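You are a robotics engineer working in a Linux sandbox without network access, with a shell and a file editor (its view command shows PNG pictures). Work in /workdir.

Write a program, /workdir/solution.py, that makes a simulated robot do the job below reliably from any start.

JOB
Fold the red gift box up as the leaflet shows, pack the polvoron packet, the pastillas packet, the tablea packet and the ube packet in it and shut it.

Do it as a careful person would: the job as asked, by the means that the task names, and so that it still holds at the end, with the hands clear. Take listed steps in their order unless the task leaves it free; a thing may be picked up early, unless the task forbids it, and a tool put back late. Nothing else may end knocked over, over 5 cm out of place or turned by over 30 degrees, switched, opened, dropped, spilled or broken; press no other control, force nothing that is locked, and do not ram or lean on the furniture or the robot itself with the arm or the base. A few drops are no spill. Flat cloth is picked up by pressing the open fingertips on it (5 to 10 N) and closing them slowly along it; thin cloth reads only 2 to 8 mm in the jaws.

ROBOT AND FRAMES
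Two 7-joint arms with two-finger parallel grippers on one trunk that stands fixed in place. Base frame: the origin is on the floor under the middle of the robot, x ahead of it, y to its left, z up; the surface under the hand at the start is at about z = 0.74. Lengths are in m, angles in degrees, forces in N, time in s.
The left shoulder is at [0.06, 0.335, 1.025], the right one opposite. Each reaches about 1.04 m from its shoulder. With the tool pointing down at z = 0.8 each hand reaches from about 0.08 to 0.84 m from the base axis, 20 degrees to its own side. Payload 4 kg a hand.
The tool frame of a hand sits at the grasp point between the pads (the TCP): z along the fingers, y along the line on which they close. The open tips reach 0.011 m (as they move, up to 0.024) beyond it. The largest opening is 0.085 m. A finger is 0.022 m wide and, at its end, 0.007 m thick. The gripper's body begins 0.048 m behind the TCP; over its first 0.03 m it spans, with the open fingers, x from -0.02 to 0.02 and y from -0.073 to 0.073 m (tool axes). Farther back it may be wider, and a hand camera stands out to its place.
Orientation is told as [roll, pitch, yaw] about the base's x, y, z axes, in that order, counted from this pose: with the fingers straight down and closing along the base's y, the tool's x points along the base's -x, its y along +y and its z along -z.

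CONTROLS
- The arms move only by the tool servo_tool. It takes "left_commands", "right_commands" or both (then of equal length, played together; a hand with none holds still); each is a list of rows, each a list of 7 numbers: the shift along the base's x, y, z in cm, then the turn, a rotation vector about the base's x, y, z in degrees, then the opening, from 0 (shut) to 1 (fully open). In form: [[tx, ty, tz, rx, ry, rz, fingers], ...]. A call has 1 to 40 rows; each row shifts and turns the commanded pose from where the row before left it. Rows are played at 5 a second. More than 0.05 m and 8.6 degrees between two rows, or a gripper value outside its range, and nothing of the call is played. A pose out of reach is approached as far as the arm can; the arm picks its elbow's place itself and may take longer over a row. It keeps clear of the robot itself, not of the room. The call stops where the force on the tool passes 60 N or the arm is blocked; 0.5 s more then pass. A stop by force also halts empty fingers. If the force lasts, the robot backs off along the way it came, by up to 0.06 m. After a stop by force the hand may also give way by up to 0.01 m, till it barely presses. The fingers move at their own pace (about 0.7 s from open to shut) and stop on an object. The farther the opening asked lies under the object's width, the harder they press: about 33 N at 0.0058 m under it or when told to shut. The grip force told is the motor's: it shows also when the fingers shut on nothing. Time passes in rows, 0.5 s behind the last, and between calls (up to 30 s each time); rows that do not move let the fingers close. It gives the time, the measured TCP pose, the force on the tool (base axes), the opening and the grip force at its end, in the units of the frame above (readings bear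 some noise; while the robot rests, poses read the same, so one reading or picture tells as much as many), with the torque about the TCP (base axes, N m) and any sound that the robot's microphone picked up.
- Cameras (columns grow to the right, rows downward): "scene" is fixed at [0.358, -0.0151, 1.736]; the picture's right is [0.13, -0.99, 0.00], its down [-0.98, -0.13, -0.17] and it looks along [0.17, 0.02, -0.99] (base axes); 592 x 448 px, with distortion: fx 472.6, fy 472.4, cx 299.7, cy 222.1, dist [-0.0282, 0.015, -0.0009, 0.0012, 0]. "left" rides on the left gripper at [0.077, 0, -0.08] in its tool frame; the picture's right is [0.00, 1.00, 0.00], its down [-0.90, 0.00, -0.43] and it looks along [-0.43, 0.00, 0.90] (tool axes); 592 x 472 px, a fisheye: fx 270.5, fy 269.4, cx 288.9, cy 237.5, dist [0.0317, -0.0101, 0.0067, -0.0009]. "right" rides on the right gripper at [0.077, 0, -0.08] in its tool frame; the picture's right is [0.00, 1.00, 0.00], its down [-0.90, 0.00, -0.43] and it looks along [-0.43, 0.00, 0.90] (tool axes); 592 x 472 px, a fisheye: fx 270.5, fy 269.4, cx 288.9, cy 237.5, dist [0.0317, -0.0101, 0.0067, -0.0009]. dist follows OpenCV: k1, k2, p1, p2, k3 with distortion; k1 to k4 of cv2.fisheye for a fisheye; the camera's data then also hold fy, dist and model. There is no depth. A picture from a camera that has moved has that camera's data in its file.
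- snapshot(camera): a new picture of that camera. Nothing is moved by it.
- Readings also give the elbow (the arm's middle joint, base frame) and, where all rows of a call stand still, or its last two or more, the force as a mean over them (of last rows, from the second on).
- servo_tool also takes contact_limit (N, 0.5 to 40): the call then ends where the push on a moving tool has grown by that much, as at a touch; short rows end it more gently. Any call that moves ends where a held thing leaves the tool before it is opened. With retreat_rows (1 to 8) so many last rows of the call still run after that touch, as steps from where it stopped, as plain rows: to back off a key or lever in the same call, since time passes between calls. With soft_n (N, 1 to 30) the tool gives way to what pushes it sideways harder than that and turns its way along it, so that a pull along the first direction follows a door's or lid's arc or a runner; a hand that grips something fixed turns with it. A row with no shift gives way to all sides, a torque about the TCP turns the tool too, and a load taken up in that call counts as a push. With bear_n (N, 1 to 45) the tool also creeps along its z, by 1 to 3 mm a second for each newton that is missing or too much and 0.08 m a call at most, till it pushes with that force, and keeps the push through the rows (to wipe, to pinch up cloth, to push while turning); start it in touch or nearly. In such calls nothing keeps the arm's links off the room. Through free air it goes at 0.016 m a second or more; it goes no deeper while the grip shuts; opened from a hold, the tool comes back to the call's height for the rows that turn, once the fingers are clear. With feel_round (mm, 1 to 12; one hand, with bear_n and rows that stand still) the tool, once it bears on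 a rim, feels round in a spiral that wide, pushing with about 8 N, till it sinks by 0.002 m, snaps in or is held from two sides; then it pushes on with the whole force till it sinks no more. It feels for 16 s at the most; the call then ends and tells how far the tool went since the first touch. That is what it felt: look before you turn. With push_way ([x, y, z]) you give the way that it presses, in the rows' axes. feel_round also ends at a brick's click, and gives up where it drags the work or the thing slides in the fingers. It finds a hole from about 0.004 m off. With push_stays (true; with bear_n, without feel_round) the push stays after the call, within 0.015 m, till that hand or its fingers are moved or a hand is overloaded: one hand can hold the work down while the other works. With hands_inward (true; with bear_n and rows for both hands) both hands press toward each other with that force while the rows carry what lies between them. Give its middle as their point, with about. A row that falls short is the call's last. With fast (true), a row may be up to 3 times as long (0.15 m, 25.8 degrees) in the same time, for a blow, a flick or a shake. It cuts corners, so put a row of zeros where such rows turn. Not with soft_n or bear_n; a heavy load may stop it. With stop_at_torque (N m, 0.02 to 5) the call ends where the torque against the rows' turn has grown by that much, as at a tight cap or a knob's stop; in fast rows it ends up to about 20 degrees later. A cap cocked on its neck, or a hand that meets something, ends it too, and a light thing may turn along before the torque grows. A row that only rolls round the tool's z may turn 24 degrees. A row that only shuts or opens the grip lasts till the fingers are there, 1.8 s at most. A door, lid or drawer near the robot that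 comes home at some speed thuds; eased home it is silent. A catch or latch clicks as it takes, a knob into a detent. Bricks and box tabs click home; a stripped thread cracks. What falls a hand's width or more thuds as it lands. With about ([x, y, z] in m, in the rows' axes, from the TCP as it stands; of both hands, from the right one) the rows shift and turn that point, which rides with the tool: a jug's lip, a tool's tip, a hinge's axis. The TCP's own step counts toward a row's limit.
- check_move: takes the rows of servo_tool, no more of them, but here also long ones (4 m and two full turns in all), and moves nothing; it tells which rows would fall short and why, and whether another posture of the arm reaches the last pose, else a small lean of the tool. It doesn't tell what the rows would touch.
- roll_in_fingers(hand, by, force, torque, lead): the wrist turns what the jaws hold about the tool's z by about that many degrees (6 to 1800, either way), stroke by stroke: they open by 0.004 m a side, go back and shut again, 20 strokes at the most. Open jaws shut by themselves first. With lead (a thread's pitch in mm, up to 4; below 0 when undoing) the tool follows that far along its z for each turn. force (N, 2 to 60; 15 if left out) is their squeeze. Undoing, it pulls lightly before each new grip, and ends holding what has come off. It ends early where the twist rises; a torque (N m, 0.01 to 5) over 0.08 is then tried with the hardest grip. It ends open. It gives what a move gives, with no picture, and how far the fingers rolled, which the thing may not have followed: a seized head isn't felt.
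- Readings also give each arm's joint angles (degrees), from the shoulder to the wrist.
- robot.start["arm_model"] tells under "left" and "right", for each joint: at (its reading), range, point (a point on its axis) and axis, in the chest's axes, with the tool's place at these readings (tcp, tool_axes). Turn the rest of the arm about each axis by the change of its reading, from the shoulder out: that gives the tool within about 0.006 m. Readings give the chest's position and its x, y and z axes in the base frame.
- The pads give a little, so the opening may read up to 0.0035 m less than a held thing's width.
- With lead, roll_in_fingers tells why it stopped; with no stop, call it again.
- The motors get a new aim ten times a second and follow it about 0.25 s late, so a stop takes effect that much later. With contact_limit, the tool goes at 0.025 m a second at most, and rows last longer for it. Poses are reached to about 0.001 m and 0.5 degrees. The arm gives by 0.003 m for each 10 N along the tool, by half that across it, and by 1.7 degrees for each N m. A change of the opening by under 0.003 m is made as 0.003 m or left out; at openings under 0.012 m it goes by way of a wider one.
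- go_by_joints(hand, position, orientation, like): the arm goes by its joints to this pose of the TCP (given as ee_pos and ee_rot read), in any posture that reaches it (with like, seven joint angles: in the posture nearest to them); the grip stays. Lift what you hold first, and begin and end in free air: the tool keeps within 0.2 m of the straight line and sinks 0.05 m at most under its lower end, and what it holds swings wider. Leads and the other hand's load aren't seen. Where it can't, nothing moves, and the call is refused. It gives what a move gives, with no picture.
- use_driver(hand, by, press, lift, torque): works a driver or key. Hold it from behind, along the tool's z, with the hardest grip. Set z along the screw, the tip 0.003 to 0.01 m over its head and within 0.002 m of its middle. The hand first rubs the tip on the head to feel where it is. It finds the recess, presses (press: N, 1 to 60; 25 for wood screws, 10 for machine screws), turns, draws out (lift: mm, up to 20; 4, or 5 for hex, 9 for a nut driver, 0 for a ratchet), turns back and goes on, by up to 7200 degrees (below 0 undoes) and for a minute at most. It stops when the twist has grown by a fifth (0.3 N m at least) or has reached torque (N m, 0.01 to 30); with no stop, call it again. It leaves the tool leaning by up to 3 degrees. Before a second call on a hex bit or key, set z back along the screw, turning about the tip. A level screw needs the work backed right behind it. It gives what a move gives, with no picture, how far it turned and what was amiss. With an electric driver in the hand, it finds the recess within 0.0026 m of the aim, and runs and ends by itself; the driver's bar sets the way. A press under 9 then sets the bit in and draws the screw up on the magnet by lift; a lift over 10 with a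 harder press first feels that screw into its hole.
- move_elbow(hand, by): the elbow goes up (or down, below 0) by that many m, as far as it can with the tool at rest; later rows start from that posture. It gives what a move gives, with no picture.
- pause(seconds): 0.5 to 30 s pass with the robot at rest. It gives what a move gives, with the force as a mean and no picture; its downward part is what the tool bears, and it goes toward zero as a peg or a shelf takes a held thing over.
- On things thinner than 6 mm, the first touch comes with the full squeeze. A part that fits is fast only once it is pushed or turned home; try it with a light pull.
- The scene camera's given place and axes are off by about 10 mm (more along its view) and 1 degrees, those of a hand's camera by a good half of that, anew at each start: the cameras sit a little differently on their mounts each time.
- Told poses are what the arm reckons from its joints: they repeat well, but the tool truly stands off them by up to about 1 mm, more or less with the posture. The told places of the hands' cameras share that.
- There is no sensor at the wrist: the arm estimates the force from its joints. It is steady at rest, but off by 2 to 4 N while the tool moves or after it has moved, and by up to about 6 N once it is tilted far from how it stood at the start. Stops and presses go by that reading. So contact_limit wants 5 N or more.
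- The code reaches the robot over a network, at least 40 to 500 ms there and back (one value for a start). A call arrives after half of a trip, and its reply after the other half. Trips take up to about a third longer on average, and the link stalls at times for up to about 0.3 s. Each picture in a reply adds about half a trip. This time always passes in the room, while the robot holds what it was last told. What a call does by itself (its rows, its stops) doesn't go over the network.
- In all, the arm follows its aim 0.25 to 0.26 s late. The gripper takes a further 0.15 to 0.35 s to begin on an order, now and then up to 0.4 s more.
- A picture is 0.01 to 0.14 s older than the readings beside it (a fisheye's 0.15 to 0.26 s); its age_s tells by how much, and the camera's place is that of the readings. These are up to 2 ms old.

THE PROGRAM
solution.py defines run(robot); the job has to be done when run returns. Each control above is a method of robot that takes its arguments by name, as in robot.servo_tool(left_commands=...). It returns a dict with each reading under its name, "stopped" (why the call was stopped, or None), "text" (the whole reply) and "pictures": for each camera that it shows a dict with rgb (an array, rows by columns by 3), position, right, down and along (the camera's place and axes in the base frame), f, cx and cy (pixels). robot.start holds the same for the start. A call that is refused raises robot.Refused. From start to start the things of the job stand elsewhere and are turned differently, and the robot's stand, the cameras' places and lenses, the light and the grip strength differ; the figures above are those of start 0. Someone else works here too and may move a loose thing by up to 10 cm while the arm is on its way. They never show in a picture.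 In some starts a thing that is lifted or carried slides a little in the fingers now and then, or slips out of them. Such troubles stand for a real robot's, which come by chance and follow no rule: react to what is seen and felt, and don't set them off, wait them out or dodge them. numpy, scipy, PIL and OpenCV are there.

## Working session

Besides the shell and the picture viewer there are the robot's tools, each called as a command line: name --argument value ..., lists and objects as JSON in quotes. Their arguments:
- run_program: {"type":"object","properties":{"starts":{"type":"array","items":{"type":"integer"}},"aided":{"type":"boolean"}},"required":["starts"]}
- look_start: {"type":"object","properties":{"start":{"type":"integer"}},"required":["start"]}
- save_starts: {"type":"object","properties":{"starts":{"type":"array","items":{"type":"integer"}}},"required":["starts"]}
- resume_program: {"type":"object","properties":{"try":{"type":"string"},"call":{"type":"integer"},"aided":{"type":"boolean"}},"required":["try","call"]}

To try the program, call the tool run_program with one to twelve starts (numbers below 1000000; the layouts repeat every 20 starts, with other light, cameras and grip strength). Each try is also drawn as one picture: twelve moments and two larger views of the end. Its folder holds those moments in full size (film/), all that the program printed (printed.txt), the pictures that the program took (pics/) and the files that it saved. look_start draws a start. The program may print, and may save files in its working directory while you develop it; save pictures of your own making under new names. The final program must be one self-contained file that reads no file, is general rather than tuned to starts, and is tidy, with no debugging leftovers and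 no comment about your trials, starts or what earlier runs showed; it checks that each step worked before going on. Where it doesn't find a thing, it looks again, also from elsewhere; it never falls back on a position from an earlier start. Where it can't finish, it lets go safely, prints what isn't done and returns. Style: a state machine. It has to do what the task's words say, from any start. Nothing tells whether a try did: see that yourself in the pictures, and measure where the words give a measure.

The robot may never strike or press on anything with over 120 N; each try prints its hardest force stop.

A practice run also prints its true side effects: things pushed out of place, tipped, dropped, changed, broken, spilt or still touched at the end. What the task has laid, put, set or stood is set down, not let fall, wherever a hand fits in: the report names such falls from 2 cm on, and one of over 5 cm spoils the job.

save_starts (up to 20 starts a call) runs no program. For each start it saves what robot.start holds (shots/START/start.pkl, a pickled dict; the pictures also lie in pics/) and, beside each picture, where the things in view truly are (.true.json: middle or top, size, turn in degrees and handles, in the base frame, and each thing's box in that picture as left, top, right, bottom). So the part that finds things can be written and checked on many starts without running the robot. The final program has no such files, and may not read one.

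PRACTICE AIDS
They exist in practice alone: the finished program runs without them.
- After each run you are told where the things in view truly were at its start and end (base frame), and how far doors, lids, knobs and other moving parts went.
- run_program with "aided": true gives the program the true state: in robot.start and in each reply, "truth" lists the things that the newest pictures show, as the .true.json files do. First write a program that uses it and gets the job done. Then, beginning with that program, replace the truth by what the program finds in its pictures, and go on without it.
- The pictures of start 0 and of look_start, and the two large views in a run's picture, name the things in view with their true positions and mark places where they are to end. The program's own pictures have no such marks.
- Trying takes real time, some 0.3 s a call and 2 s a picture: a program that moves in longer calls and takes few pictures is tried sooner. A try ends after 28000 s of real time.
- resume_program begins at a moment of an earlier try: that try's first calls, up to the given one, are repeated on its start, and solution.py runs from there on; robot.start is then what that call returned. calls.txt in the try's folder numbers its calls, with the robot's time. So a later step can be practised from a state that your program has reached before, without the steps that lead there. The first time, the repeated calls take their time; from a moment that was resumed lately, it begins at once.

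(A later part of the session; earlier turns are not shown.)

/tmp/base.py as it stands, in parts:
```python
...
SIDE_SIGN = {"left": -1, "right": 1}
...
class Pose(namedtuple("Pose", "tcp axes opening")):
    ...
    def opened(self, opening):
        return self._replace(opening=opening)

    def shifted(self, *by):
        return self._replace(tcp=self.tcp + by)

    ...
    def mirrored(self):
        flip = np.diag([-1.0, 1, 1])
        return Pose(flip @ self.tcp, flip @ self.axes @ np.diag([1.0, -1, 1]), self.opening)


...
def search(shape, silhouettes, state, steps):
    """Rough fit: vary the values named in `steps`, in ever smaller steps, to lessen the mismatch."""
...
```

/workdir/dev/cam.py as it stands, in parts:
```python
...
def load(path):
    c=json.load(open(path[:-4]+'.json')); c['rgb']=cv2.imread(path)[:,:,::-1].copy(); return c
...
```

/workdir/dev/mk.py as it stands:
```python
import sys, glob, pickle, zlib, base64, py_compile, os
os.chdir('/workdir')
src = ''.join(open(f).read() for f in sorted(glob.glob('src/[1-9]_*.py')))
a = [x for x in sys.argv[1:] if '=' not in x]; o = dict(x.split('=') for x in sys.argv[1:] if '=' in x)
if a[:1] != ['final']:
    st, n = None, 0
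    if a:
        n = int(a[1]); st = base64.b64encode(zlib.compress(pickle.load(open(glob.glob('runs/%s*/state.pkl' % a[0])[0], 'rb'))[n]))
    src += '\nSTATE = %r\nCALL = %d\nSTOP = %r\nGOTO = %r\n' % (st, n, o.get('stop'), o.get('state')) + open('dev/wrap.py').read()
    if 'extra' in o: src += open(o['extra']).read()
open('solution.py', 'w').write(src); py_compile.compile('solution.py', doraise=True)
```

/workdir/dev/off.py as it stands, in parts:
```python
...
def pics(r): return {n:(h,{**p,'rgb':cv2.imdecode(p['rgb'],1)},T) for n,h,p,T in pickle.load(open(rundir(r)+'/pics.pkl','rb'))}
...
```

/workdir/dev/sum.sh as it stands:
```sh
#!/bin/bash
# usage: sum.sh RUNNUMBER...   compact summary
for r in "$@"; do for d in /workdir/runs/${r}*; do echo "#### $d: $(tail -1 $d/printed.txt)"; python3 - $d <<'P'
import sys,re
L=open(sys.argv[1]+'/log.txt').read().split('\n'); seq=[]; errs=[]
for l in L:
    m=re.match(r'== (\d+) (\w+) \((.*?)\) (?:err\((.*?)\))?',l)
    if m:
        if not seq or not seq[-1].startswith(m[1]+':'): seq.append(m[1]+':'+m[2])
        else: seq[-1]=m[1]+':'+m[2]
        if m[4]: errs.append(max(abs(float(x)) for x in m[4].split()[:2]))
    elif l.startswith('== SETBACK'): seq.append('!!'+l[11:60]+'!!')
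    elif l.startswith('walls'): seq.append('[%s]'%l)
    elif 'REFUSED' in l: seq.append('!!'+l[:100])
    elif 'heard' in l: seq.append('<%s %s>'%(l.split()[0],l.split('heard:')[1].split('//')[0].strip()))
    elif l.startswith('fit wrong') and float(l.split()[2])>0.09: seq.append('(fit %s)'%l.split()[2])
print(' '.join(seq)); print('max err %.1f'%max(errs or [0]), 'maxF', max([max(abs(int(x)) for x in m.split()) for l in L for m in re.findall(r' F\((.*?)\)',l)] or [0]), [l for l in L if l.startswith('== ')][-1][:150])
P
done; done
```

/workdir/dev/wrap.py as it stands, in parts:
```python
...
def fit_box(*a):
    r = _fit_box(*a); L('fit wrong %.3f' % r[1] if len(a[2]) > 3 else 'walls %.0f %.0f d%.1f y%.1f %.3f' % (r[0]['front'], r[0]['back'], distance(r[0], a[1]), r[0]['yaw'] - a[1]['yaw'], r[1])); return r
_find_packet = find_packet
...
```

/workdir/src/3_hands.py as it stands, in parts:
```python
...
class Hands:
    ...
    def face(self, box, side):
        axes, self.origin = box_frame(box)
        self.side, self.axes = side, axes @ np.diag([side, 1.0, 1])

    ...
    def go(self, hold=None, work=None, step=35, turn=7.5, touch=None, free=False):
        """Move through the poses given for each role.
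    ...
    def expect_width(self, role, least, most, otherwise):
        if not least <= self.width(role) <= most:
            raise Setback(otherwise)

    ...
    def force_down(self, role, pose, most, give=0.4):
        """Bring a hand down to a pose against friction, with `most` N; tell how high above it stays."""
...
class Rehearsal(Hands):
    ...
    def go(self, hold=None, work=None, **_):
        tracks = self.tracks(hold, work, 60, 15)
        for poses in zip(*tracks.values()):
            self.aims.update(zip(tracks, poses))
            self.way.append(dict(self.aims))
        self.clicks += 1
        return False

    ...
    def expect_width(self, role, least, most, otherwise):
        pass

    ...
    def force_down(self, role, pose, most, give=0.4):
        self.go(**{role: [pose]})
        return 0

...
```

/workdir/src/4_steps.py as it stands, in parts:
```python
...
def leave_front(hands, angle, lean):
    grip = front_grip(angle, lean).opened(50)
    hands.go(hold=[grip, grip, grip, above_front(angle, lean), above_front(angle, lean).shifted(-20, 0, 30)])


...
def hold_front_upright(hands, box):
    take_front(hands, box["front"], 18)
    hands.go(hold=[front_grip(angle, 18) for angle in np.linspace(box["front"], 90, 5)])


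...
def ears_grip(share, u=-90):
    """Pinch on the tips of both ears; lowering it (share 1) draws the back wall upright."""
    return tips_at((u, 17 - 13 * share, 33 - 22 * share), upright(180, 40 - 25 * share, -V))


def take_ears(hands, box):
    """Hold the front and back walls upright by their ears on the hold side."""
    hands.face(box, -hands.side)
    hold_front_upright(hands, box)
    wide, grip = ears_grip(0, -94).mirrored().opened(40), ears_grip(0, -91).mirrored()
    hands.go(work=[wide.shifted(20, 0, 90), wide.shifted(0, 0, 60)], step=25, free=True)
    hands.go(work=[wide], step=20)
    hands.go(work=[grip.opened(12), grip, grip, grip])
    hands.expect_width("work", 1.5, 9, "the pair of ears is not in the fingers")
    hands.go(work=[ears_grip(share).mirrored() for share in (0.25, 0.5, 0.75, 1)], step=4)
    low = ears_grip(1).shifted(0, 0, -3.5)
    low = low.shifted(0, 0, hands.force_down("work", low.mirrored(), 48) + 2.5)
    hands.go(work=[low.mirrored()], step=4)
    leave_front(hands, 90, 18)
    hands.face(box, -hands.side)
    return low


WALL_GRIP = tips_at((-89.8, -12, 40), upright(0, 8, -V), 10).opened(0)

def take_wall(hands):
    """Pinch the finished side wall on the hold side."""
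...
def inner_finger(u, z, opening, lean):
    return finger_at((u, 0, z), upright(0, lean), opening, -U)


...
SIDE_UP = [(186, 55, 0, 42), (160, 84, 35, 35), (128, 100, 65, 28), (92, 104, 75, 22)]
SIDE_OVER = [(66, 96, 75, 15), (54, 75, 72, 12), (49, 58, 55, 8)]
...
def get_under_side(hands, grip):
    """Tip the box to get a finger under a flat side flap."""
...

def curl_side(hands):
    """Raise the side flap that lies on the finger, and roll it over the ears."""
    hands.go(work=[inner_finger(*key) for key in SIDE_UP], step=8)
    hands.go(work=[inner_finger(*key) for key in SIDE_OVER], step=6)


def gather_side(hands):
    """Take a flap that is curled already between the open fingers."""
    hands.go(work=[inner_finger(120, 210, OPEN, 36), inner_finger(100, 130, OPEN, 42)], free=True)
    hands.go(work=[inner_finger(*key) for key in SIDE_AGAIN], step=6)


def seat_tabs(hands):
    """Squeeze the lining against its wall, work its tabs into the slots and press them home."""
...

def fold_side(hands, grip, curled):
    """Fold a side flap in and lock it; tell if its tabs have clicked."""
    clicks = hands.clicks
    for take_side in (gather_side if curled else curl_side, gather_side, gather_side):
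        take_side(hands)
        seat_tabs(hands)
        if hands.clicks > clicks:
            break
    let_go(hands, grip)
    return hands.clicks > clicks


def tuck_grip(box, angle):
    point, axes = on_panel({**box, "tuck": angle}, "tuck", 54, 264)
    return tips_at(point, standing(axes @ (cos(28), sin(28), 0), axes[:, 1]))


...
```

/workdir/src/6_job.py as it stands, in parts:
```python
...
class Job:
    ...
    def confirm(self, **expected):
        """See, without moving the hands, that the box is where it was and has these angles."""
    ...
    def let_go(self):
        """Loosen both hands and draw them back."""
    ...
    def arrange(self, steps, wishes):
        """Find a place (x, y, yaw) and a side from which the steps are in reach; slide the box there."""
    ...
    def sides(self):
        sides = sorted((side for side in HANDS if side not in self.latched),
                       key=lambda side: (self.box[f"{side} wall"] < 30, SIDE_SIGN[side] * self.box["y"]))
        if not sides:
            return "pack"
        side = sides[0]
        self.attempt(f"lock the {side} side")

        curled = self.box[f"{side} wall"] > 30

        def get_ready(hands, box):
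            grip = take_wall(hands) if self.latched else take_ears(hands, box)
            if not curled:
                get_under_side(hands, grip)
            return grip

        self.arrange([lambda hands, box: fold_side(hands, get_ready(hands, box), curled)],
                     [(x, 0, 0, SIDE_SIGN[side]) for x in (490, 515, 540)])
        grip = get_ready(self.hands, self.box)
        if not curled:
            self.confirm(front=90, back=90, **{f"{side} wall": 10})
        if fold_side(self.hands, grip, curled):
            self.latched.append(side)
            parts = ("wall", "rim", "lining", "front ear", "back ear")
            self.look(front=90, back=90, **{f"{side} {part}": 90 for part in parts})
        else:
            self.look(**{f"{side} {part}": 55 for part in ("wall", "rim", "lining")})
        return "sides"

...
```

```bash
cd /workdir; dev/sum.sh 078_start40 078_start49 078_start51 | cut -c1-900; awk '/^== 1[0-9][0-9] sides/{f=1} f' runs/078_start40/log.txt | head -60 | cut -c1-220
```

```text
#### /workdir/runs/078_start40: Not finished: could not lock the right side; stopped at the step 'sides'.
0:survey 19:front [walls 0 0 d0.8 y0.1 0.028] 40:back 75:ears 104:ears 125:sides [walls 81 94 d0.9 y0.3 0.028] !!the side flap is not in the fingers!! 164:sides [walls 88 94 d2.6 y-0.0 0.044] !!the side flap is not in the fingers!! 202:sides [walls 88 94 d3.3 y0.1 0.039] !!the side flap is not in the fingers!! 241:sides !!the side flap is not in the fingers!! 274:sides 276:end
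max err 1.3 maxF 48 == 276 end (486 -1 1.5) err(-0.3 0.3 -0.5) F 66/64 B 74/74 Lid -15/-17 T -5/-0 LFE 91/83 LBE 89/82 RFE 86/83 RBE 77/79 RW 45/4 RR 0/86 RI 17/28
#### /workdir/runs/078_start49: The box is folded, packed and shut.
0:survey 19:front [walls 0 0 d0.8 y-0.1 0.064] 40:back 75:ears 104:ears 125:sides [walls 67 88 d1.6 y-1.8 0.043] !!a wall has sprung back!! 156:sides [walls 88 92 d3.3 y-0.5 0.054] <190 click, click> 200:sides [walls 87 90 d2.1 y-0.6 0.047] <222 click, click> 230:pack 247:pack !!the packet is not in the fingers!! 261:pack 278:pack 292:pack 306:flaps 323:flaps 335:shut 369:end
max err 1.5 maxF 46 == 369 end (486 6 -1.9) err(0.1 -0.0 0.1) Lid 91/92 T 89/88 LWg 88/92 RWg 67/91
#### /workdir/runs/078_start51: The box is folded, packed and shut.
0:survey 19:front [walls 0 0 d1.0 y0.1 0.044] !!a pose was out of reach!! 42:back 78:ears 107:ears 126:sides [walls 87 95 d2.9 y0.1 0.046] <159 click, click> 169:sides [walls 87 90 d1.5 y-0.2 0.063] <189 click, click> 197:pack 214:pack 231:pack 245:pack 259:flaps 284:flaps 296:shut 331:end
max err 1.8 maxF 45 == 331 end (476 0 1.2) err(-1.0 -1.7 0.2) Lid 90/91 T 89/88 LWg 74/92 RWg 100/93
== 125 sides (489 -0 0.6) err(-0.1 -1.3 -0.4) F 63/62 B 63/61 Lid -19/-17 LFE 93/83 LBE 84/82 LWg -4/-1 RFE 86/83 RBE 79/79
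126 check every row is in reach
127 check every row is in reach
128 take_front:725  R(-39 -95 101) F(-1 2 1) w50 j137,-26,-17,79 box(1 0 0)  
129 take_front:726  R(-40 -82 46) F(-1 3 1) w50 j137,-19,-28,74 box(1 0 0)  
130 take_front:727  R(-40 -82 46) F(-1 2 2) w3 j137,-20,-28,74 box(0 0 -1)  
131 hold_front_upright:810  R(-40 -59 52) F(-1 1 -0) w3 j111,-16,23,76 box(0 0 0) B 62 F 90 
132 take_ears:831  L(94 1 111) F(1 -1 2) w40 j127,-76,-53,42 g0 box(0 1 0) B 65 
133 take_ears:832  L(94 2 52) F(1 -2 1) w40 j128,-65,-58,31 g0 box(0 1 -1)  
134 take_ears:833  L(91 2 52) F(0 -2 2) w3 j128,-64,-58,31 g39 box(0 1 0) LBE 89 LFE 89 
135 take_ears:835  L(89 2 48) F(3 0 22) w3 j110,-106,-43,81 g39 box(0 0 0) B 77 LBE 91 LFE 91 
136 force_down:612  L(89 1 46) F(3 -2 27) w3 j111,-105,-43,80 g39 box(0 0 0) B 78 
137 force_down:612  L(87 0 42) F(4 -5 37) w4 j111,-105,-42,80 g39 box(0 0 -1) B 83 F 92 LBE 94 LFE 94 
138 force_down:612  L(87 -0 39) F(4 -6 41) w4 j111,-104,-42,79 g39 box(0 -1 -1) B 86 
139 force_down:612  L(87 -1 36) F(3 -8 42) w3 j111,-104,-42,79 g40 box(0 -1 -1) B 89 
140 force_down:612  L(87 -2 33) F(3 -9 42) w4 j111,-103,-42,78 g40 box(0 -1 -1) B 92 
141 force_down:612  L(87 -2 33) F(4 -11 47) w3 j111,-103,-42,78 g39 box(0 -1 -1)  
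142 take_ears:838  L(90 -2 36) F(1 1 -0) w3 j111,-105,-42,81 g39 box(1 0 0) tilt1 LBE 90 LFE 90 
143 leave_front:733  R(-60 -59 136) F(-2 3 -2) w50 j109,-15,36,75 box(0 0 0) tilt1  
144 get_under_side:877  L(-97 -2 40) F(0 -0 1) w3 j117,-98,-29,77 box(-2 -1 0) tilt11 LI 2 LW 6 
145 get_under_side:878  R(265 0 126) F(1 2 -1) w0 j102,21,49,170 box(-2 -1 -1) tilt11  
146 get_under_side:879  R(221 -1 43) F(4 1 -2) w0 j106,42,41,154 box(-2 -1 -1) tilt11  
147 get_under_side:880  L(-91 -2 36) F(-1 0 1) w3 j111,-106,-42,82 box(-0 -1 0) tilt1 LW 1 RI 12 RR 14 RW 8 
walls 81 94 d0.9 y0.3 0.028
150 curl_side:885  R(135 0 103) F(2 2 -1) w75 j104,41,43,130 box(-0 -1 0) RI 1 RR 29 RW 3 
151 curl_side:886  R(82 0 74) F(2 1 -1) w56 j98,45,50,116 box(-0 0 0) F 90 
152 seat_tabs:897  R(80 -1 31) F(2 1 -0) w31 j94,49,52,111 box(-0 0 0) B 90 RBE 86 RFE 86 
153 seat_tabs:901  R(82 -0 32) F(1 3 0) w24 j95,49,52,111 box(-0 0 0) RBE 87 RFE 87 
154 seat_tabs:901  R(84 -0 33) F(1 2 0) w20 j95,49,52,112 box(-0 0 0)  
155 seat_tabs:901  R(86 0 33) F(-0 1 -2) w16 j95,49,52,112 box(-0 0 0)  
156 seat_tabs:901  R(88 -1 33) F(0 -0 -1) w12 j95,49,52,112 box(-0 0 0)  
157 seat_tabs:901  R(89 -0 34) F(-0 1 -1) w6 j95,49,52,112 box(-0 0 0) RFE 89 
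== SETBACK the side flap is not in the fingers
158 let_go:1212  R(89 -1 154) F(-1 1 0) w31 j89,39,66,119 box(-0 0 0)  
159 let_go:1212  L(-90 -20 153) F(-1 1 0) w28 j107,-124,-53,96 box(-0 0 0) F 64 LBE 82 LFE 83 RBE 79 RFE 83 
160 unwind:580  L(-90 -22 309) F(-0 0 -0) w28 j90,-140,-73,114 box(-0 0 1) B 74 
161 unwind:586  L(-226 -20 309) F(-1 -0 2) w28 j93,-8,68,84 box(-0 0 1)  
162 go_to:1156  L(-207 -0 178) F(-2 0 4) w85 j104,-6,46,93 R(208 1 179) F(2 1 -0) w85 j104,-4,46,91 box(-0 0 1)  
fit wrong 0.030
== 164 sides (489 -1 0.8) err(0.1 -0.6 -0.2) F 65/64 B 75/74 Lid -18/-17 LFE 92/83 LBE 85/82 LWg -4/-1 RFE 86/83 RBE 78/79 RW 13/3 RR 0/29 RI 10/1
165 check every row is in reach
166 check every row is in reach
167 take_front:725  R(-39 -94 101) F(-2 1 -0) w50 j135,-14,-12,67 box(1 -0 0)  
168 take_front:726  R(-40 -80 46) F(-2 1 -1) w50 j135,-12,-23,68 box(1 -0 0)  
169 take_front:727  R(-40 -80 46) F(-2 2 -1) w3 j135,-12,-23,68 box(1 -0 0)  
170 hold_front_upright:810  R(-40 -59 51) F(1 -0 2) w3 j111,-6,22,68 box(1 -0 0) B 70 F 90 
171 take_ears:831  L(94 1 112) F(1 -1 3) w40 j127,-75,-54,41 g0 box(1 -0 0)  
172 take_ears:832  L(94 1 52) F(1 -1 2) w40 j128,-65,-60,31 g0 box(1 -0 0)  
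173 take_ears:833  L(91 1 52) F(1 -2 2) w3 j127,-66,-59,32 g38 box(1 -0 0) LBE 89 LFE 89 
174 take_ears:835  L(89 2 48) F(4 0 22) w3 j110,-106,-44,80 g38 box(1 -0 0) B 80 LBE 91 LFE 91 
175 force_down:612  L(89 1 47) F(4 -2 27) w3 j110,-105,-44,80 g39 box(1 -0 0) B 82 
176 force_down:612  L(87 -0 43) F(5 -5 37) w3 j111,-105,-44,80 g39 box(-0 -1 0) B 86 F 91 LBE 92 LFE 92 
177 force_down:612  L(87 -1 40) F(5 -7 42) w3 j111,-104,-43,79 g39 box(-0 -1 -1) B 89 RW 2 
178 force_down:612  L(87 -1 38) F(6 -7 44) w3 j111,-104,-43,79 g39 box(-0 -1 -1) B 91 
179 force_down:612  L(87 -1 37) F(7 -10 48) w3 j111,-104,-43,79 g39 box(-0 -1 -1) B 92 
180 take_ears:838  L(90 -2 39) F(1 0 0) w3 j110,-106,-44,81 g39 box(1 -1 0) tilt1 LBE 90 LFE 90 
181 leave_front:733  R(-59 -60 137) F(-1 -0 -1) w50 j109,-7,35,68 box(1 -2 0) tilt1  
182 get_under_side:877  L(-97 -3 43) F(-1 0 1) w3 j116,-99,-30,78 box(-3 -2 0) tilt10 LW 6 
183 get_under_side:878  R(265 -1 126) F(3 2 -1) w0 j102,27,51,165 box(-3 -2 0) tilt10  
184 get_under_side:879  R(221 -0 42) F(5 2 2) w0 j106,41,41,156 box(-3 -2 0) tilt10  
```

```bash
cd /workdir && for d in runs/066* runs/076* runs/078*; do echo "$(basename $d) $(grep -B1 -A2 '^walls' $d/log.txt | grep -E 'get_under_side|curl_side' | sed -E 's/.*(get_under_side|curl_side):[0-9]+ +//; s/ F\(.*\) w/ w/; s/ w[0-9]+ j[-0-9,]+//; s/box\([^)]*\)//; s/(L|R)(BE|FE) [0-9]+ //g; s/ +/ /g' | head -6| tr '\n' '|')"; done | cut -c1-330
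```

```text
066_start20 
066_start21 
066_start22 
066_start23 
066_start24 
066_start25 
066_start26 
066_start27 
066_start28 
066_start29 
076_start30 L(-90 -3 32) tilt1 LW 1 RI 10 RR 11 RW 11 |R(137 0 102) RI 5 RW 88 |R(84 1 73) RI 8 RR 93 RW 90 |R(-89 -15 64) tilt1 LI 8 LR 8 LW 14 |L(136 -0 102) LI 6 LR 6 LW 90 |L(83 -0 74) LI 8 LR 94 |
076_start31 L(-90 -1 35) tilt1 LW 1 RI 9 RR 10 RW 12 |R(136 0 102) RI 5 RR 6 RW 89 |R(83 1 74) RI 10 RR 91 |R(-90 -15 65) tilt1 LI 7 LR 8 LW 14 |L(136 1 102) LI 5 LR 6 LW 90 |L(82 1 74) LI 9 LR 92 |
076_start32 R(-90 -2 35) tilt1 LI 8 LR 9 LW 11 RW 1 |L(135 1 104) tilt1 LI 6 LR 7 LW 88 |L(82 0 75) LI 9 LR 91 LW 90 |L(-91 -16 64) tilt1 RI 7 RR 7 RW 14 |R(136 -0 103) RW 89 |R(82 -1 74) RI 9 RR 92 RW 90 |
076_start33 L(-90 -2 35) tilt1 LW 1 RI 10 RR 11 RW 10 |R(136 -0 103) RI 5 RR 6 RW 89 |R(83 1 75) RI 8 RR 93 |R(-90 -15 65) tilt1 LI 7 LR 8 LW 14 |L(136 -0 102) LR 7 LW 88 |L(83 -0 74) LI 9 LR 93 LW 90 |
076_start34 L(-90 -2 35) tilt1 F 91 LW 1 RI 9 RR 10 RW 11 |R(135 -1 104) RI 6 RR 7 RW 88 |R(81 -2 75) RI 9 RR 92 RW 90 |
076_start35 L(-90 -2 34) tilt1 B 91 F 90 LW 1 RI 11 RR 12 RW 10 |R(135 -0 103) RI 4 RR 9 RW 88 |R(82 0 74) RI 9 RR 92 RW 90 |R(-91 -15 64) tilt1 LI 7 LR 8 LW 14 |L(136 0 102) LW 89 |L(82 0 74) LI 9 LR 93 LW 90 |
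076_start36 R(-90 -2 33) tilt1 LI 8 LR 9 LW 12 RW 1 |L(136 0 103) LI 6 LR 7 LW 88 |L(83 -1 75) LI 8 LR 92 LW 90 |L(-89 -15 64) tilt1 RI 7 RR 8 RW 15 |R(136 -0 103) RI 6 RR 6 RW 90 |R(82 -1 74) RI 9 RR 91 |
076_start37 L(-91 -2 34) tilt1 LW 1 RI 9 RR 10 RW 10 |R(137 2 103) RI 5 RR 6 RW 88 |R(84 1 74) RI 9 RR 93 RW 90 |R(-91 -16 65) tilt1 LI 7 LR 8 LW 14 |L(135 0 103) LW 89 |L(83 0 75) LI 9 LR 92 LW 90 |
076_start38 L(-90 -3 34) tilt1 LW 1 RI 10 RR 11 RW 11 |R(135 -0 102) RI 6 RR 6 RW 90 |R(81 -1 75) RI 9 RR 92 |R(-91 -15 65) tilt1 LI 7 LR 8 LW 14 |L(136 1 103) LI 5 LR 6 LW 89 |L(82 1 74) LI 9 LR 92 |
076_start39 L(-90 -2 34) tilt1 B 91 F 90 LW 1 RI 10 RR 11 RW 12 |R(136 -1 103) RI 5 RR 6 RW 90 |R(82 -1 75) RI 9 RR 91 |R(-90 -15 65) tilt1 LI 7 LR 8 LW 14 |L(136 0 102) LW 89 |L(82 -0 74) LR 92 |
078_start40 L(-91 -2 36) tilt1 LW 1 RI 12 RR 14 RW 8 |R(135 0 103) RI 1 RR 29 RW 3 |R(82 0 74) F 90 |L(-90 -3 40) LW 1 RR 33 RW 4 |R(135 1 102) tilt1 RR 30 |R(82 -0 73) tilt1 |
078_start41 R(-90 -3 34) tilt1 F 91 LI 10 LR 11 LW 11 RW 1 |L(135 1 104) LI 5 LR 6 LW 89 |L(81 0 75) LI 9 LR 91 |L(-91 -15 65) tilt1 RI 7 RR 8 RW 14 |R(135 1 103) RI 5 RR 6 RW 89 |R(82 2 74) RI 9 RR 92 RW 90 |
078_start42 L(-90 -2 33) tilt1 LW 1 RI 11 RR 12 RW 10 |R(135 -0 102) RI 5 RR 10 RW 88 |R(82 -1 74) RI 9 RR 93 RW 90 |R(-91 -14 65) tilt1 LI 7 LR 8 LW 14 |L(136 0 103) LI 6 LR 6 LW 89 |L(83 0 74) LI 8 LR 95 LW 90 |
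078_start43 L(-90 -2 34) tilt1 F 90 LW 1 RI 9 RR 10 RW 12 |R(135 1 103) RI 6 RR 7 RW 89 |R(82 1 74) RI 9 RR 91 RW 90 |R(-90 -16 64) tilt1 LI 7 LR 8 LW 14 |L(136 0 102) tilt1 LW 89 |L(83 -0 74) LI 9 LR 92 |
078_start44 L(-90 -3 34) tilt1 LW 1 RI 10 RR 11 RW 11 |R(136 1 103) RI 5 RR 6 RW 89 |R(83 0 75) RI 9 RR 92 |R(-90 -15 65) tilt1 LI 7 LR 8 LW 13 |L(136 -1 102) LR 6 LW 89 |L(83 -1 74) LI 9 LR 93 |
078_start45 R(-89 -2 34) tilt1 F 90 LI 9 LR 10 LW 11 RW 1 |L(136 1 102) LI 5 LR 6 LW 89 |L(83 -0 74) LI 9 LR 93 |L(-91 -15 64) tilt1 RI 7 RR 8 RW 14 |R(136 1 103) RI 5 RR 6 RW 89 |R(82 1 74) RI 9 RR 92 |
078_start46 L(-90 -3 35) tilt1 F 90 LW 1 RI 9 RR 10 RW 11 |R(135 -1 102) RI 6 RR 6 RW 89 |R(82 -0 74) RI 9 RR 94 |R(-90 -15 65) tilt1 LI 7 LR 8 LW 14 |L(135 -0 102) tilt1 LI 6 LR 6 LW 90 |L(81 -1 74) LI 9 LR 92 |
078_start47 L(-90 -2 33) tilt1 LW 1 RI 8 RR 9 RW 12 |R(137 0 102) RI 6 RR 6 RW 88 |R(84 0 74) RI 9 RR 93 RW 90 |R(-90 -15 64) tilt1 LI 7 LR 8 LW 14 |L(136 1 103) LI 6 LR 6 LW 89 |L(83 1 74) LI 9 LR 93 |
078_start48 L(-90 -2 33) tilt1 LW 1 RI 9 RR 10 RW 12 |R(136 0 103) RI 6 RR 6 RW 89 |R(81 -1 75) RI 9 RR 91 RW 90 |R(-90 -15 66) tilt1 LI 7 LR 8 LW 14 |L(136 0 103) LW 88 |L(82 -0 75) LI 9 LR 92 LW 90 |
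078_start49 R(-91 -2 35) LI 8 LR 8 LW 15 RW 1 |R(-90 -2 38) tilt1 F 90 LI 8 LR 9 LW 13 RW 1 |L(135 -0 103) LI 5 LR 6 LW 90 |L(82 0 74) LI 8 LR 93 |L(-89 -15 64) tilt1 RI 7 RR 8 RW 14 |R(136 0 103) RI 6 RR 6 RW 90 |
078_start50 L(-90 -2 31) tilt1 F 90 LW 1 RI 8 RR 9 RW 12 |R(135 0 103) RI 5 RR 6 RW 89 |R(82 0 74) RI 9 RR 91 |R(-89 -15 65) tilt1 LI 7 LR 8 LW 15 |L(135 -1 103) LI 5 LR 6 LW 90 |L(82 -1 74) LI 9 LR 91 |
078_start51 L(-90 -2 33) tilt1 LW 1 RI 10 RR 11 RW 12 |R(135 -0 103) RI 5 RR 6 RW 90 |R(82 -0 75) RI 9 RR 91 |R(-90 -14 65) tilt1 LI 7 LR 8 LW 13 |L(137 1 102) LI 6 LR 6 LW 90 |L(83 1 74) LI 8 LR 92 |
```

View /workdir/runs/078_start40/film.png

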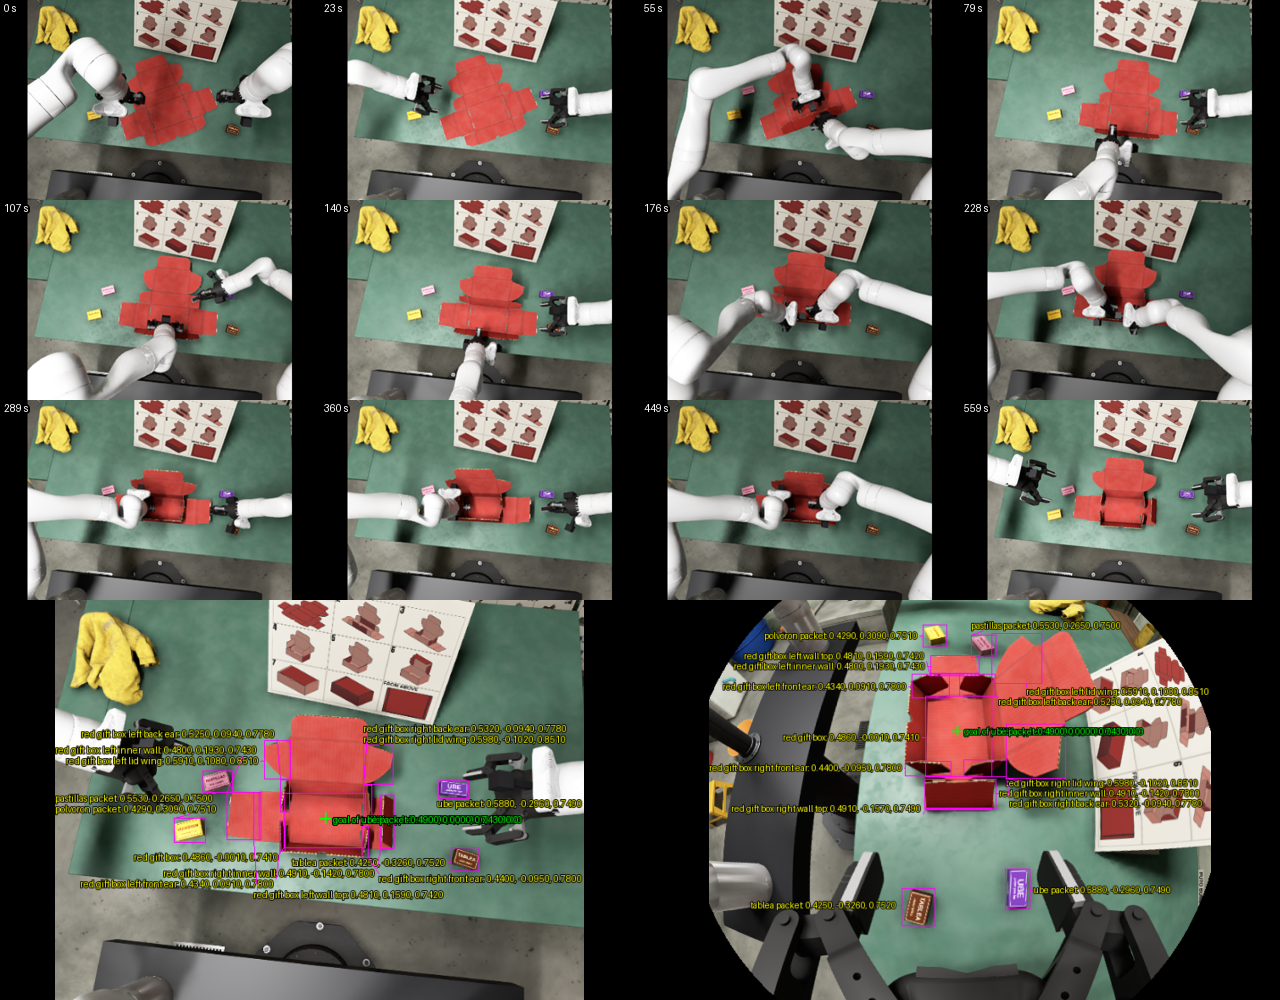

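```bash
cd /workdir && cat dev/off.py | head -40; python3 - <<'P'
import pickle,glob,re
for d in sorted(glob.glob('runs/076*')+glob.glob('runs/078*')):
    L=open(d+'/log.txt').read().split('\n')
    i=next(i for i,l in enumerate(L) if l.startswith('walls') and 'get_under' in L[i-1])
    n=int(L[i-1].split()[0])+1
    g=[re.search(r' g(\d+)',l)[1] for l in L[:i] if 'force_down' in l][-1]
    z=[l.split()[4] for l in L[:i] if 'force_down' in l][-1]
    side='right' if ' L(' in L[i-1] else 'left'
    T=[p for p in pickle.load(open(d+'/pics.pkl','rb')) if p[0]==n+1][0][3]
    a=lambda k:T['red gift box '+k]['now']
    print(d[-7:],side[0],'g',g,'z',z,'F %.1f B %.1f FE %.1f BE %.1f  W %.1f R %.1f I %.1f'%(a('front wall'),a('back wall'),a(side+' front ear'),a(side+' back ear'),a(side+' outer wall'),a(side+' wall top'),a(side+' inner wall')), L[i])
P
awk '/^== 125 sides/{f=1} f' runs/078_start49/log.txt | head -28 | cut -c1-200
```

```text
import pickle,glob,sys,time
exec(''.join(open(f).read() for f in sorted(glob.glob('/workdir/src/[1-9]_*.py'))))
np.set_printoptions(suppress=True,precision=2,linewidth=200)
def rundir(r): return sorted(glob.glob('/workdir/runs/%s*'%r))[0]
def pics(r): return {n:(h,{**p,'rgb':cv2.imdecode(p['rgb'],1)},T) for n,h,p,T in pickle.load(open(rundir(r)+'/pics.pkl','rb'))}
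def state(r,n):
    S=pickle.load(open(rundir(r)+'/state.pkl','rb')); return pickle.loads(S[n])[0]
def overlay(v,st,shape=box_shape,sil=None):
    sil=sil or v.box
    im=np.ascontiguousarray(v.picture['rgb'][:,:,::-1]).copy()
    for c in cv2.findContours(sil.inside.astype(np.uint8),cv2.RETR_LIST,cv2.CHAIN_APPROX_NONE)[0]: im[c[:,0,1],c[:,0,0]]=(255,255,0)
    f=shape(st); px=v.project(np.vstack(f),st)[sil.outline_points(f,st)]
    for p in np.round(px).astype(int): cv2.circle(im,tuple(p),1,(255,0,0),-1)
    return im
def montage(ims,cols=4,sc=.8):
    ims=[cv2.resize(i,None,fx=sc,fy=sc,interpolation=cv2.INTER_AREA if sc<1 else cv2.INTER_CUBIC) for i in ims]; cols=min(cols,len(ims))
    while len(ims)%cols: ims.append(np.zeros_like(ims[0]))
    cv2.imwrite('/workdir/dev/a.png',np.vstack([np.hstack(ims[i:i+cols]) for i in range(0,len(ims),cols)]))
start30 r g 37 z 30) F 90.6 B 90.8 FE 82.3 BE 79.2  W 10.6 R 10.7 I 9.6 walls 88 92 d2.4 y0.1 0.026
start31 r g 33 z 32) F 90.2 B 91.0 FE 82.7 BE 81.2  W 12.1 R 10.1 I 8.9 walls 88 95 d2.1 y-0.2 0.037
start32 l g 17 z 31) F 89.6 B 91.0 FE 84.9 BE 80.6  W 11.4 R 9.3 I 8.5 walls 85 91 d2.7 y0.4 0.043
start33 r g 34 z 32) F 90.8 B 91.3 FE 83.4 BE 81.2  W 10.2 R 11.0 I 9.9 walls 87 94 d2.5 y-0.2 0.055
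start34 r g 23 z 32) F 90.7 B 91.0 FE 83.1 BE 80.9  W 11.4 R 10.0 I 8.9 walls 90 93 d0.5 y0.3 0.036
start35 r g 35 z 32) F 90.5 B 90.8 FE 83.0 BE 78.1  W 9.8 R 12.0 I 10.7 walls 86 92 d1.6 y0.5 0.034
start36 l g 17 z 31) F 90.5 B 90.9 FE 85.0 BE 80.8  W 11.8 R 9.4 I 8.4 walls 90 93 d1.6 y-0.8 0.040
start37 r g 34 z 32) F 90.9 B 91.3 FE 83.5 BE 81.8  W 10.6 R 10.2 I 9.0 walls 89 93 d3.4 y0.4 0.027
start38 r g 39 z 32) F 90.8 B 91.2 FE 83.7 BE 81.5  W 11.1 R 11.3 I 10.1 walls 88 93 d0.6 y0.4 0.050
start39 r g 26 z 32) F 90.5 B 90.8 FE 83.2 BE 79.4  W 11.5 R 11.0 I 9.8 walls 90 96 d3.0 y0.5 0.047
start40 r g 39 z 33) F 90.8 B 91.3 FE 83.2 BE 78.7  W 7.7 R 13.5 I 12.3 walls 81 94 d0.9 y0.3 0.028
start41 l g 39 z 31) F 90.6 B 91.0 FE 83.7 BE 80.2  W 10.9 R 11.2 I 10.0 walls 84 94 d1.9 y0.1 0.059
start42 r g 37 z 32) F 90.5 B 91.0 FE 82.7 BE 79.6  W 10.3 R 12.4 I 11.1 walls 89 91 d0.4 y-0.3 0.034
start43 r g 22 z 32) F 90.4 B 90.8 FE 87.8 BE 80.2  W 11.9 R 9.6 I 8.6 walls 89 91 d2.3 y0.9 0.096
start44 r g 21 z 31) F 90.4 B 90.8 FE 84.1 BE 79.0  W 10.7 R 10.7 I 9.8 walls 87 95 d1.4 y0.3 0.054
start45 l g 29 z 31) F 90.5 B 90.9 FE 83.8 BE 79.7  W 10.7 R 10.5 I 9.3 walls 89 93 d1.7 y-0.4 0.043
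start46 r g 20 z 32) F 90.4 B 90.8 FE 83.7 BE 79.9  W 11.2 R 9.9 I 8.8 walls 88 95 d1.8 y0.2 0.046
start47 r g 20 z 31) F 90.5 B 90.9 FE 84.0 BE 81.3  W 12.4 R 8.7 I 7.8 walls 87 92 d2.0 y0.0 0.048
start48 r g 17 z 31) F 90.4 B 90.7 FE 83.4 BE 79.5  W 11.7 R 9.7 I 8.7 walls 115 95 d2.4 y0.4 0.109
start49 l g 31 z 30) F 64.5 B 88.4 FE 83.5 BE 80.5  W 15.4 R 8.3 I 7.5 walls 67 88 d1.6 y-1.8 0.043
start50 r g 21 z 29) F 89.8 B 90.9 FE 83.9 BE 80.9  W 12.3 R 9.3 I 8.2 walls 91 90 d1.2 y0.6 0.050
start51 r g 32 z 31) F 89.2 B 91.0 FE 83.2 BE 81.0  W 11.9 R 10.8 I 9.9 walls 87 95 d2.9 y0.1 0.046
== 125 sides (486 4 -0.6) err(0.1 0.3 -0.6) F 62/62 B 64/64 Lid -18/-17 LFE 88/84 LBE 84/81 RFE 88/84 RBE 83/82
126 check every row is in reach
127 check every row is in reach
128 take_front:725  L(-40 -96 100) F(-1 -3 1) w50 j138,-29,-20,82 box(0 -0 1)  
129 take_front:726  L(-39 -82 46) F(-1 -2 2) w50 j138,-22,-31,78 box(0 -0 1)  
130 take_front:727  L(-39 -82 46) F(-1 -2 3) w3 j138,-22,-31,78 box(0 -0 1)  
131 hold_front_upright:810  L(-39 -59 52) F(-0 -3 2) w3 j112,-18,23,79 box(1 -0 1) F 90 
132 take_ears:831  R(94 1 111) F(1 -0 2) w40 j127,-76,-53,41 g0 box(1 -0 -0) B 66 
133 take_ears:832  R(94 1 52) F(1 0 0) w40 j128,-66,-59,31 g0 box(1 -0 -0)  
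134 take_ears:833  R(91 1 52) F(1 1 1) w3 j127,-66,-59,32 g31 box(1 -0 -0) RBE 90 RFE 90 
135 take_ears:835  R(90 1 46) F(-1 -2 22) w3 j110,-106,-44,81 g31 box(1 -0 -0) B 79 RBE 92 RFE 92 
136 force_down:612  R(89 0 44) F(-2 -2 23) w3 j110,-106,-44,80 g32 box(1 -0 1) B 81 
137 force_down:612  R(88 -1 37) F(3 -4 33) w3 j111,-105,-43,79 g32 box(0 -1 1) B 88 F 92 RBE 94 RFE 94 
138 force_down:612  R(88 -2 34) F(4 -10 39) w3 j111,-104,-42,79 g32 box(0 -1 1) B 92 
139 force_down:612  R(88 -2 33) F(4 -11 44) w3 j111,-103,-42,78 g31 box(0 -1 1)  
140 force_down:612  R(88 -1 32) F(4 -12 44) w3 j111,-103,-42,78 g32 box(0 -1 1)  
141 force_down:612  R(88 -1 30) F(4 -9 44) w3 j111,-103,-42,78 g31 box(0 -1 1)  
142 take_ears:838  R(91 -2 32) F(-0 1 0) w3 j111,-105,-43,80 g31 box(1 -1 -0) F 91 RBE 90 RFE 90 
143 leave_front:733  L(-59 -59 136) F(-0 -1 2) w50 j110,-17,36,77 box(0 -2 -0)  
144 get_under_side:877  R(-97 -2 37) F(1 0 2) w3 j117,-97,-29,75 box(-0 -0 -1) tilt10 B 87 F 65 RBE 88 RFE 84 RW 10 
145 get_under_side:878  L(265 0 126) F(-1 -2 1) w0 j103,20,49,171 box(-0 -0 -1) tilt10  
146 get_under_side:879  L(221 -0 43) F(1 -3 0) w0 j106,41,41,156 box(-0 -0 -2) tilt10  
147 get_under_side:880  R(-91 -2 35) F(-1 -5 4) w3 j111,-105,-42,80 box(2 1 -1) LI 8 LR 8 LW 15 RW 1 
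walls 67 88 d1.6 y-1.8 0.043
== SETBACK a wall has sprung back
150 let_go:1212  L(268 -1 146) F(1 -2 -1) w25 j102,32,56,158 box(1 -1 -1) LI -1 
151 let_go:1212  R(-90 -22 150) F(2 -1 0) w28 j107,-124,-53,96 box(1 -1 -1) B 75 LR -1 RBE 83 
152 unwind:580  R(91 -23 310) F(-1 -1 2) w28 j90,-140,-74,113 box(-1 -1 -2) LW 4 
```

```bash
cd /workdir && cp -r src dev/src_before_twostage && python3 - <<'P'
s=open('src/4_steps.py').read()
old=s[s.index("def take_ears(hands, box):"):s.index("WALL_GRIP =")]
new='''def draw_ears_down(hands, role, above):
    """Force the pinched ears down to so far above where the walls stand upright, and ease off."""
    def pose(up):
        grip = ears_grip(1).shifted(0, 0, up - 3.5)
        return grip if role == "hold" else grip.mirrored()

    height = above + hands.force_down(role, pose(above), 48) + 2.5
    hands.go(**{role: [pose(height)]}, step=4)
    return ears_grip(1).shifted(0, 0, height - 3.5)


def take_ears(hands, box):
    """Hold the front and back walls by their ears on the hold side.

    The back wall is left leaning: upright, its other ear would pin the side flap to the table.
    """
    hands.face(box, -hands.side)
    hold_front_upright(hands, box)
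    wide, grip = ears_grip(0, -94).mirrored().opened(40), ears_grip(0, -91).mirrored()
    hands.go(work=[wide.shifted(20, 0, 90), wide.shifted(0, 0, 60)], step=25, free=True)
    hands.go(work=[wide], step=20)
    hands.go(work=[grip.opened(12), grip, grip, grip])
    hands.expect_width("work", 1.5, 9, "the pair of ears is not in the fingers")
    hands.go(work=[ears_grip(share).mirrored() for share in (0.25, 0.5, 0.75, 1)], step=4)
    grip = draw_ears_down(hands, "work", 10)
    leave_front(hands, 90, 18)
    hands.face(box, -hands.side)
    return grip


'''
s=s.replace(old,new)
old=s[s.index("def curl_side(hands):"):s.index("def gather_side(hands):")]
s=s.replace(old,'')
old=s[s.index("def fold_side(hands, grip, curled):"):s.index("def tuck_grip(")]
new='''def fold_side(hands, box, first, curled, confirm):
    """Fold a side flap over the ears and lock it; tell if its tabs have clicked.

    `confirm` is given the angles of the back wall and the side wall that are to be seen.
    """
    grip = take_ears(hands, box) if first else take_wall(hands)
    if not curled:
        get_under_side(hands, grip)
        confirm(82 if first else 90, 10)
        hands.go(work=[inner_finger(*key) for key in SIDE_UP], step=8)
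    if first:
        grip = draw_ears_down(hands, "hold", 0)
    if not curled:
        confirm(90, 88)
        hands.go(work=[inner_finger(*key) for key in SIDE_OVER], step=6)
    clicks = hands.clicks
    for gather in (curled, True, True):
        if gather:
            gather_side(hands)
        seat_tabs(hands)
        if hands.clicks > clicks:
            break
    let_go(hands, grip)
    return hands.clicks > clicks


'''
s=s.replace(old,new)
open('src/4_steps.py','w').write(s)
s=open('src/6_job.py').read()
old=s[s.index('\n        curled = self.box[f"{side} wall"] > 30'):s.index("            self.latched.append(side)")]
new='''        wall, rim, lining = (self.box[f"{side} {part}"] for part in ("wall", "rim", "lining"))

        def step(hands, box, confirm=lambda *_: None):
            return fold_side(hands, box, not self.latched, wall > 30 and rim + lining > 30, confirm)

        self.arrange([step], [(x, 0, 0, SIDE_SIGN[side]) for x in (490, 515, 540)])
        if step(self.hands, self.box, lambda back, wall: self.confirm(front=90, back=back, **{f"{side} wall": wall})):
'''
s=s.replace(old,new)
open('src/6_job.py','w').write(s)
w=open('dev/wrap.py').read()
w=w.replace("'walls %.0f %.0f d%.1f y%.1f %.3f' % (r[0]['front'], r[0]['back'],","'walls %s d%.1f y%.1f %.3f' % (' '.join('%.0f' % r[0][k] for k in a[2]),")
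open('dev/wrap.py','w').write(w)
P
python3 dev/mk.py 078_start40 125 stop=pack
```

```text
(no output)
```

resume_program --try "078_start40" --call 125 --aided true

```text
start 40: the program ran to its end; ended at 548 s after 150 calls; force stops 0; side effects: none; picture: runs/079_start40/film.png
truly, at the start (base frame, m): red gift box middle [0.475, -0.033, 0.741], turned -65.0 degrees; polvoron packet middle [0.429, 0.309, 0.751], turned -70.0 degrees; red gift box inside top [0.478, -0.031, 0.743], turned -65.0 degrees; pastillas packet middle [0.553, 0.265, 0.75], turned -67.0 degrees; tablea packet middle [0.425, -0.326, 0.752], turned -103.0 degrees; ube packet middle [0.588, -0.296, 0.749], turned -91.0 degrees; red gift box right front ear middle [0.444, -0.176, 0.741], turned to -0.0 degrees (shut 90.0, open 0.0); red gift box right inner wall middle [0.558, -0.208, 0.741], turned to 0.0 degrees (shut 90.0, open 0.0); red gift box right wall top middle [0.543, -0.177, 0.741], turned to 0.0 degrees (shut 90.0, open 0.0); red gift box right outer wall middle [0.528, -0.146, 0.741], turned to -0.0 degrees (shut 90.0, open 0.0); red gift box left wall top middle [0.406, 0.112, 0.741], turned to 0.0 degrees (shut 90.0, open 0.0); red gift box left outer wall middle [0.421, 0.08, 0.741], turned to -0.0 degrees (shut 90.0, open 0.0); red gift box left inner wall middle [0.391, 0.143, 0.741], turned to 0.0 degrees (shut 90.0, open 0.0); red gift box left back ear middle [0.505, 0.111, 0.741], turned to 0.0 degrees (shut 90.0, open 0.0); red gift box left front ear middle [0.344, 0.034, 0.741], turned to -0.0 degrees (shut 90.0, open 0.0); red gift box left lid wing middle [0.592, 0.14, 0.741], turned to 0.0 degrees (shut 90.0, open 0.0)
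truly, at the end (base frame, m): red gift box middle [0.484, -0.001, 0.741], turned -89.0 degrees; polvoron packet middle [0.429, 0.309, 0.751], turned -70.0 degrees; red gift box inside top [0.488, -0.001, 0.743], turned -89.0 degrees; pastillas packet middle [0.553, 0.265, 0.75], turned -67.0 degrees; tablea packet middle [0.425, -0.326, 0.752], turned -103.0 degrees; ube packet middle [0.588, -0.296, 0.749], turned -91.0 degrees; red gift box left lid wing middle [0.56, 0.106, 0.86], turned to -1.1 degrees (shut 90.0, open 0.0); red gift box right lid wing middle [0.563, -0.105, 0.86], turned to -1.1 degrees (shut 90.0, open 0.0); red gift box right wall top middle [0.485, -0.091, 0.805], turned to 82.0 degrees (shut 90.0, open 0.0); red gift box left wall top middle [0.483, 0.089, 0.805], turned to 89.1 degrees (shut 90.0, open 0.0); red gift box tuck flap middle [0.586, 0.001, 0.941], turned to -0.0 degrees (shut 90.0, open 0.0); red gift box right outer wall middle [0.485, -0.094, 0.773], turned to 89.6 degrees (shut 90.0, open 0.0); red gift box left outer wall middle [0.483, 0.093, 0.773], turned to 89.6 degrees (shut 90.0, open 0.0); red gift box right inner wall middle [0.485, -0.087, 0.774], turned to 97.3 degrees (shut 90.0, open 0.0); red gift box right front ear middle [0.452, -0.091, 0.772], turned to 89.5 degrees (shut 90.0, open 0.0); red gift box left inner wall middle [0.483, 0.086, 0.774], turned to 90.2 degrees (shut 90.0, open 0.0)
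truly, parts that move: red gift box right front ear turns from 90 (shut) to 0 (open) degrees: -0 at the start, -0 to 164.4 on the way, 89.5 at the end; red gift box right inner wall turns from 90 (shut) to 0 (open) degrees: 0 at the start, 0 to 116.5 on the way, 97.3 at the end; red gift box right wall top turns from 90 (shut) to 0 (open) degrees: 0 at the start, -0.1 to 91.2 on the way, 82 at the end; red gift box right outer wall turns from 90 (shut) to 0 (open) degrees: -0 at the start, -0 to 90.4 on the way, 89.6 at the end; red gift box left wall top turns from 90 (shut) to 0 (open) degrees: 0 at the start, 0 to 98.1 on the way, 89.1 at the end; red gift box left outer wall turns from 90 (shut) to 0 (open) degrees: -0 at the start, -0 to 90.4 on the way, 89.6 at the end; red gift box left inner wall turns from 90 (shut) to 0 (open) degrees: 0 at the start, 0 to 109.7 on the way, 90.2 at the end; red gift box left back ear turns from 90 (shut) to 0 (open) degrees: 0 at the start, -14 to 160.5 on the way, 89.5 at the end
Not finished: dev stop; stopped at the step 'pack'.
```

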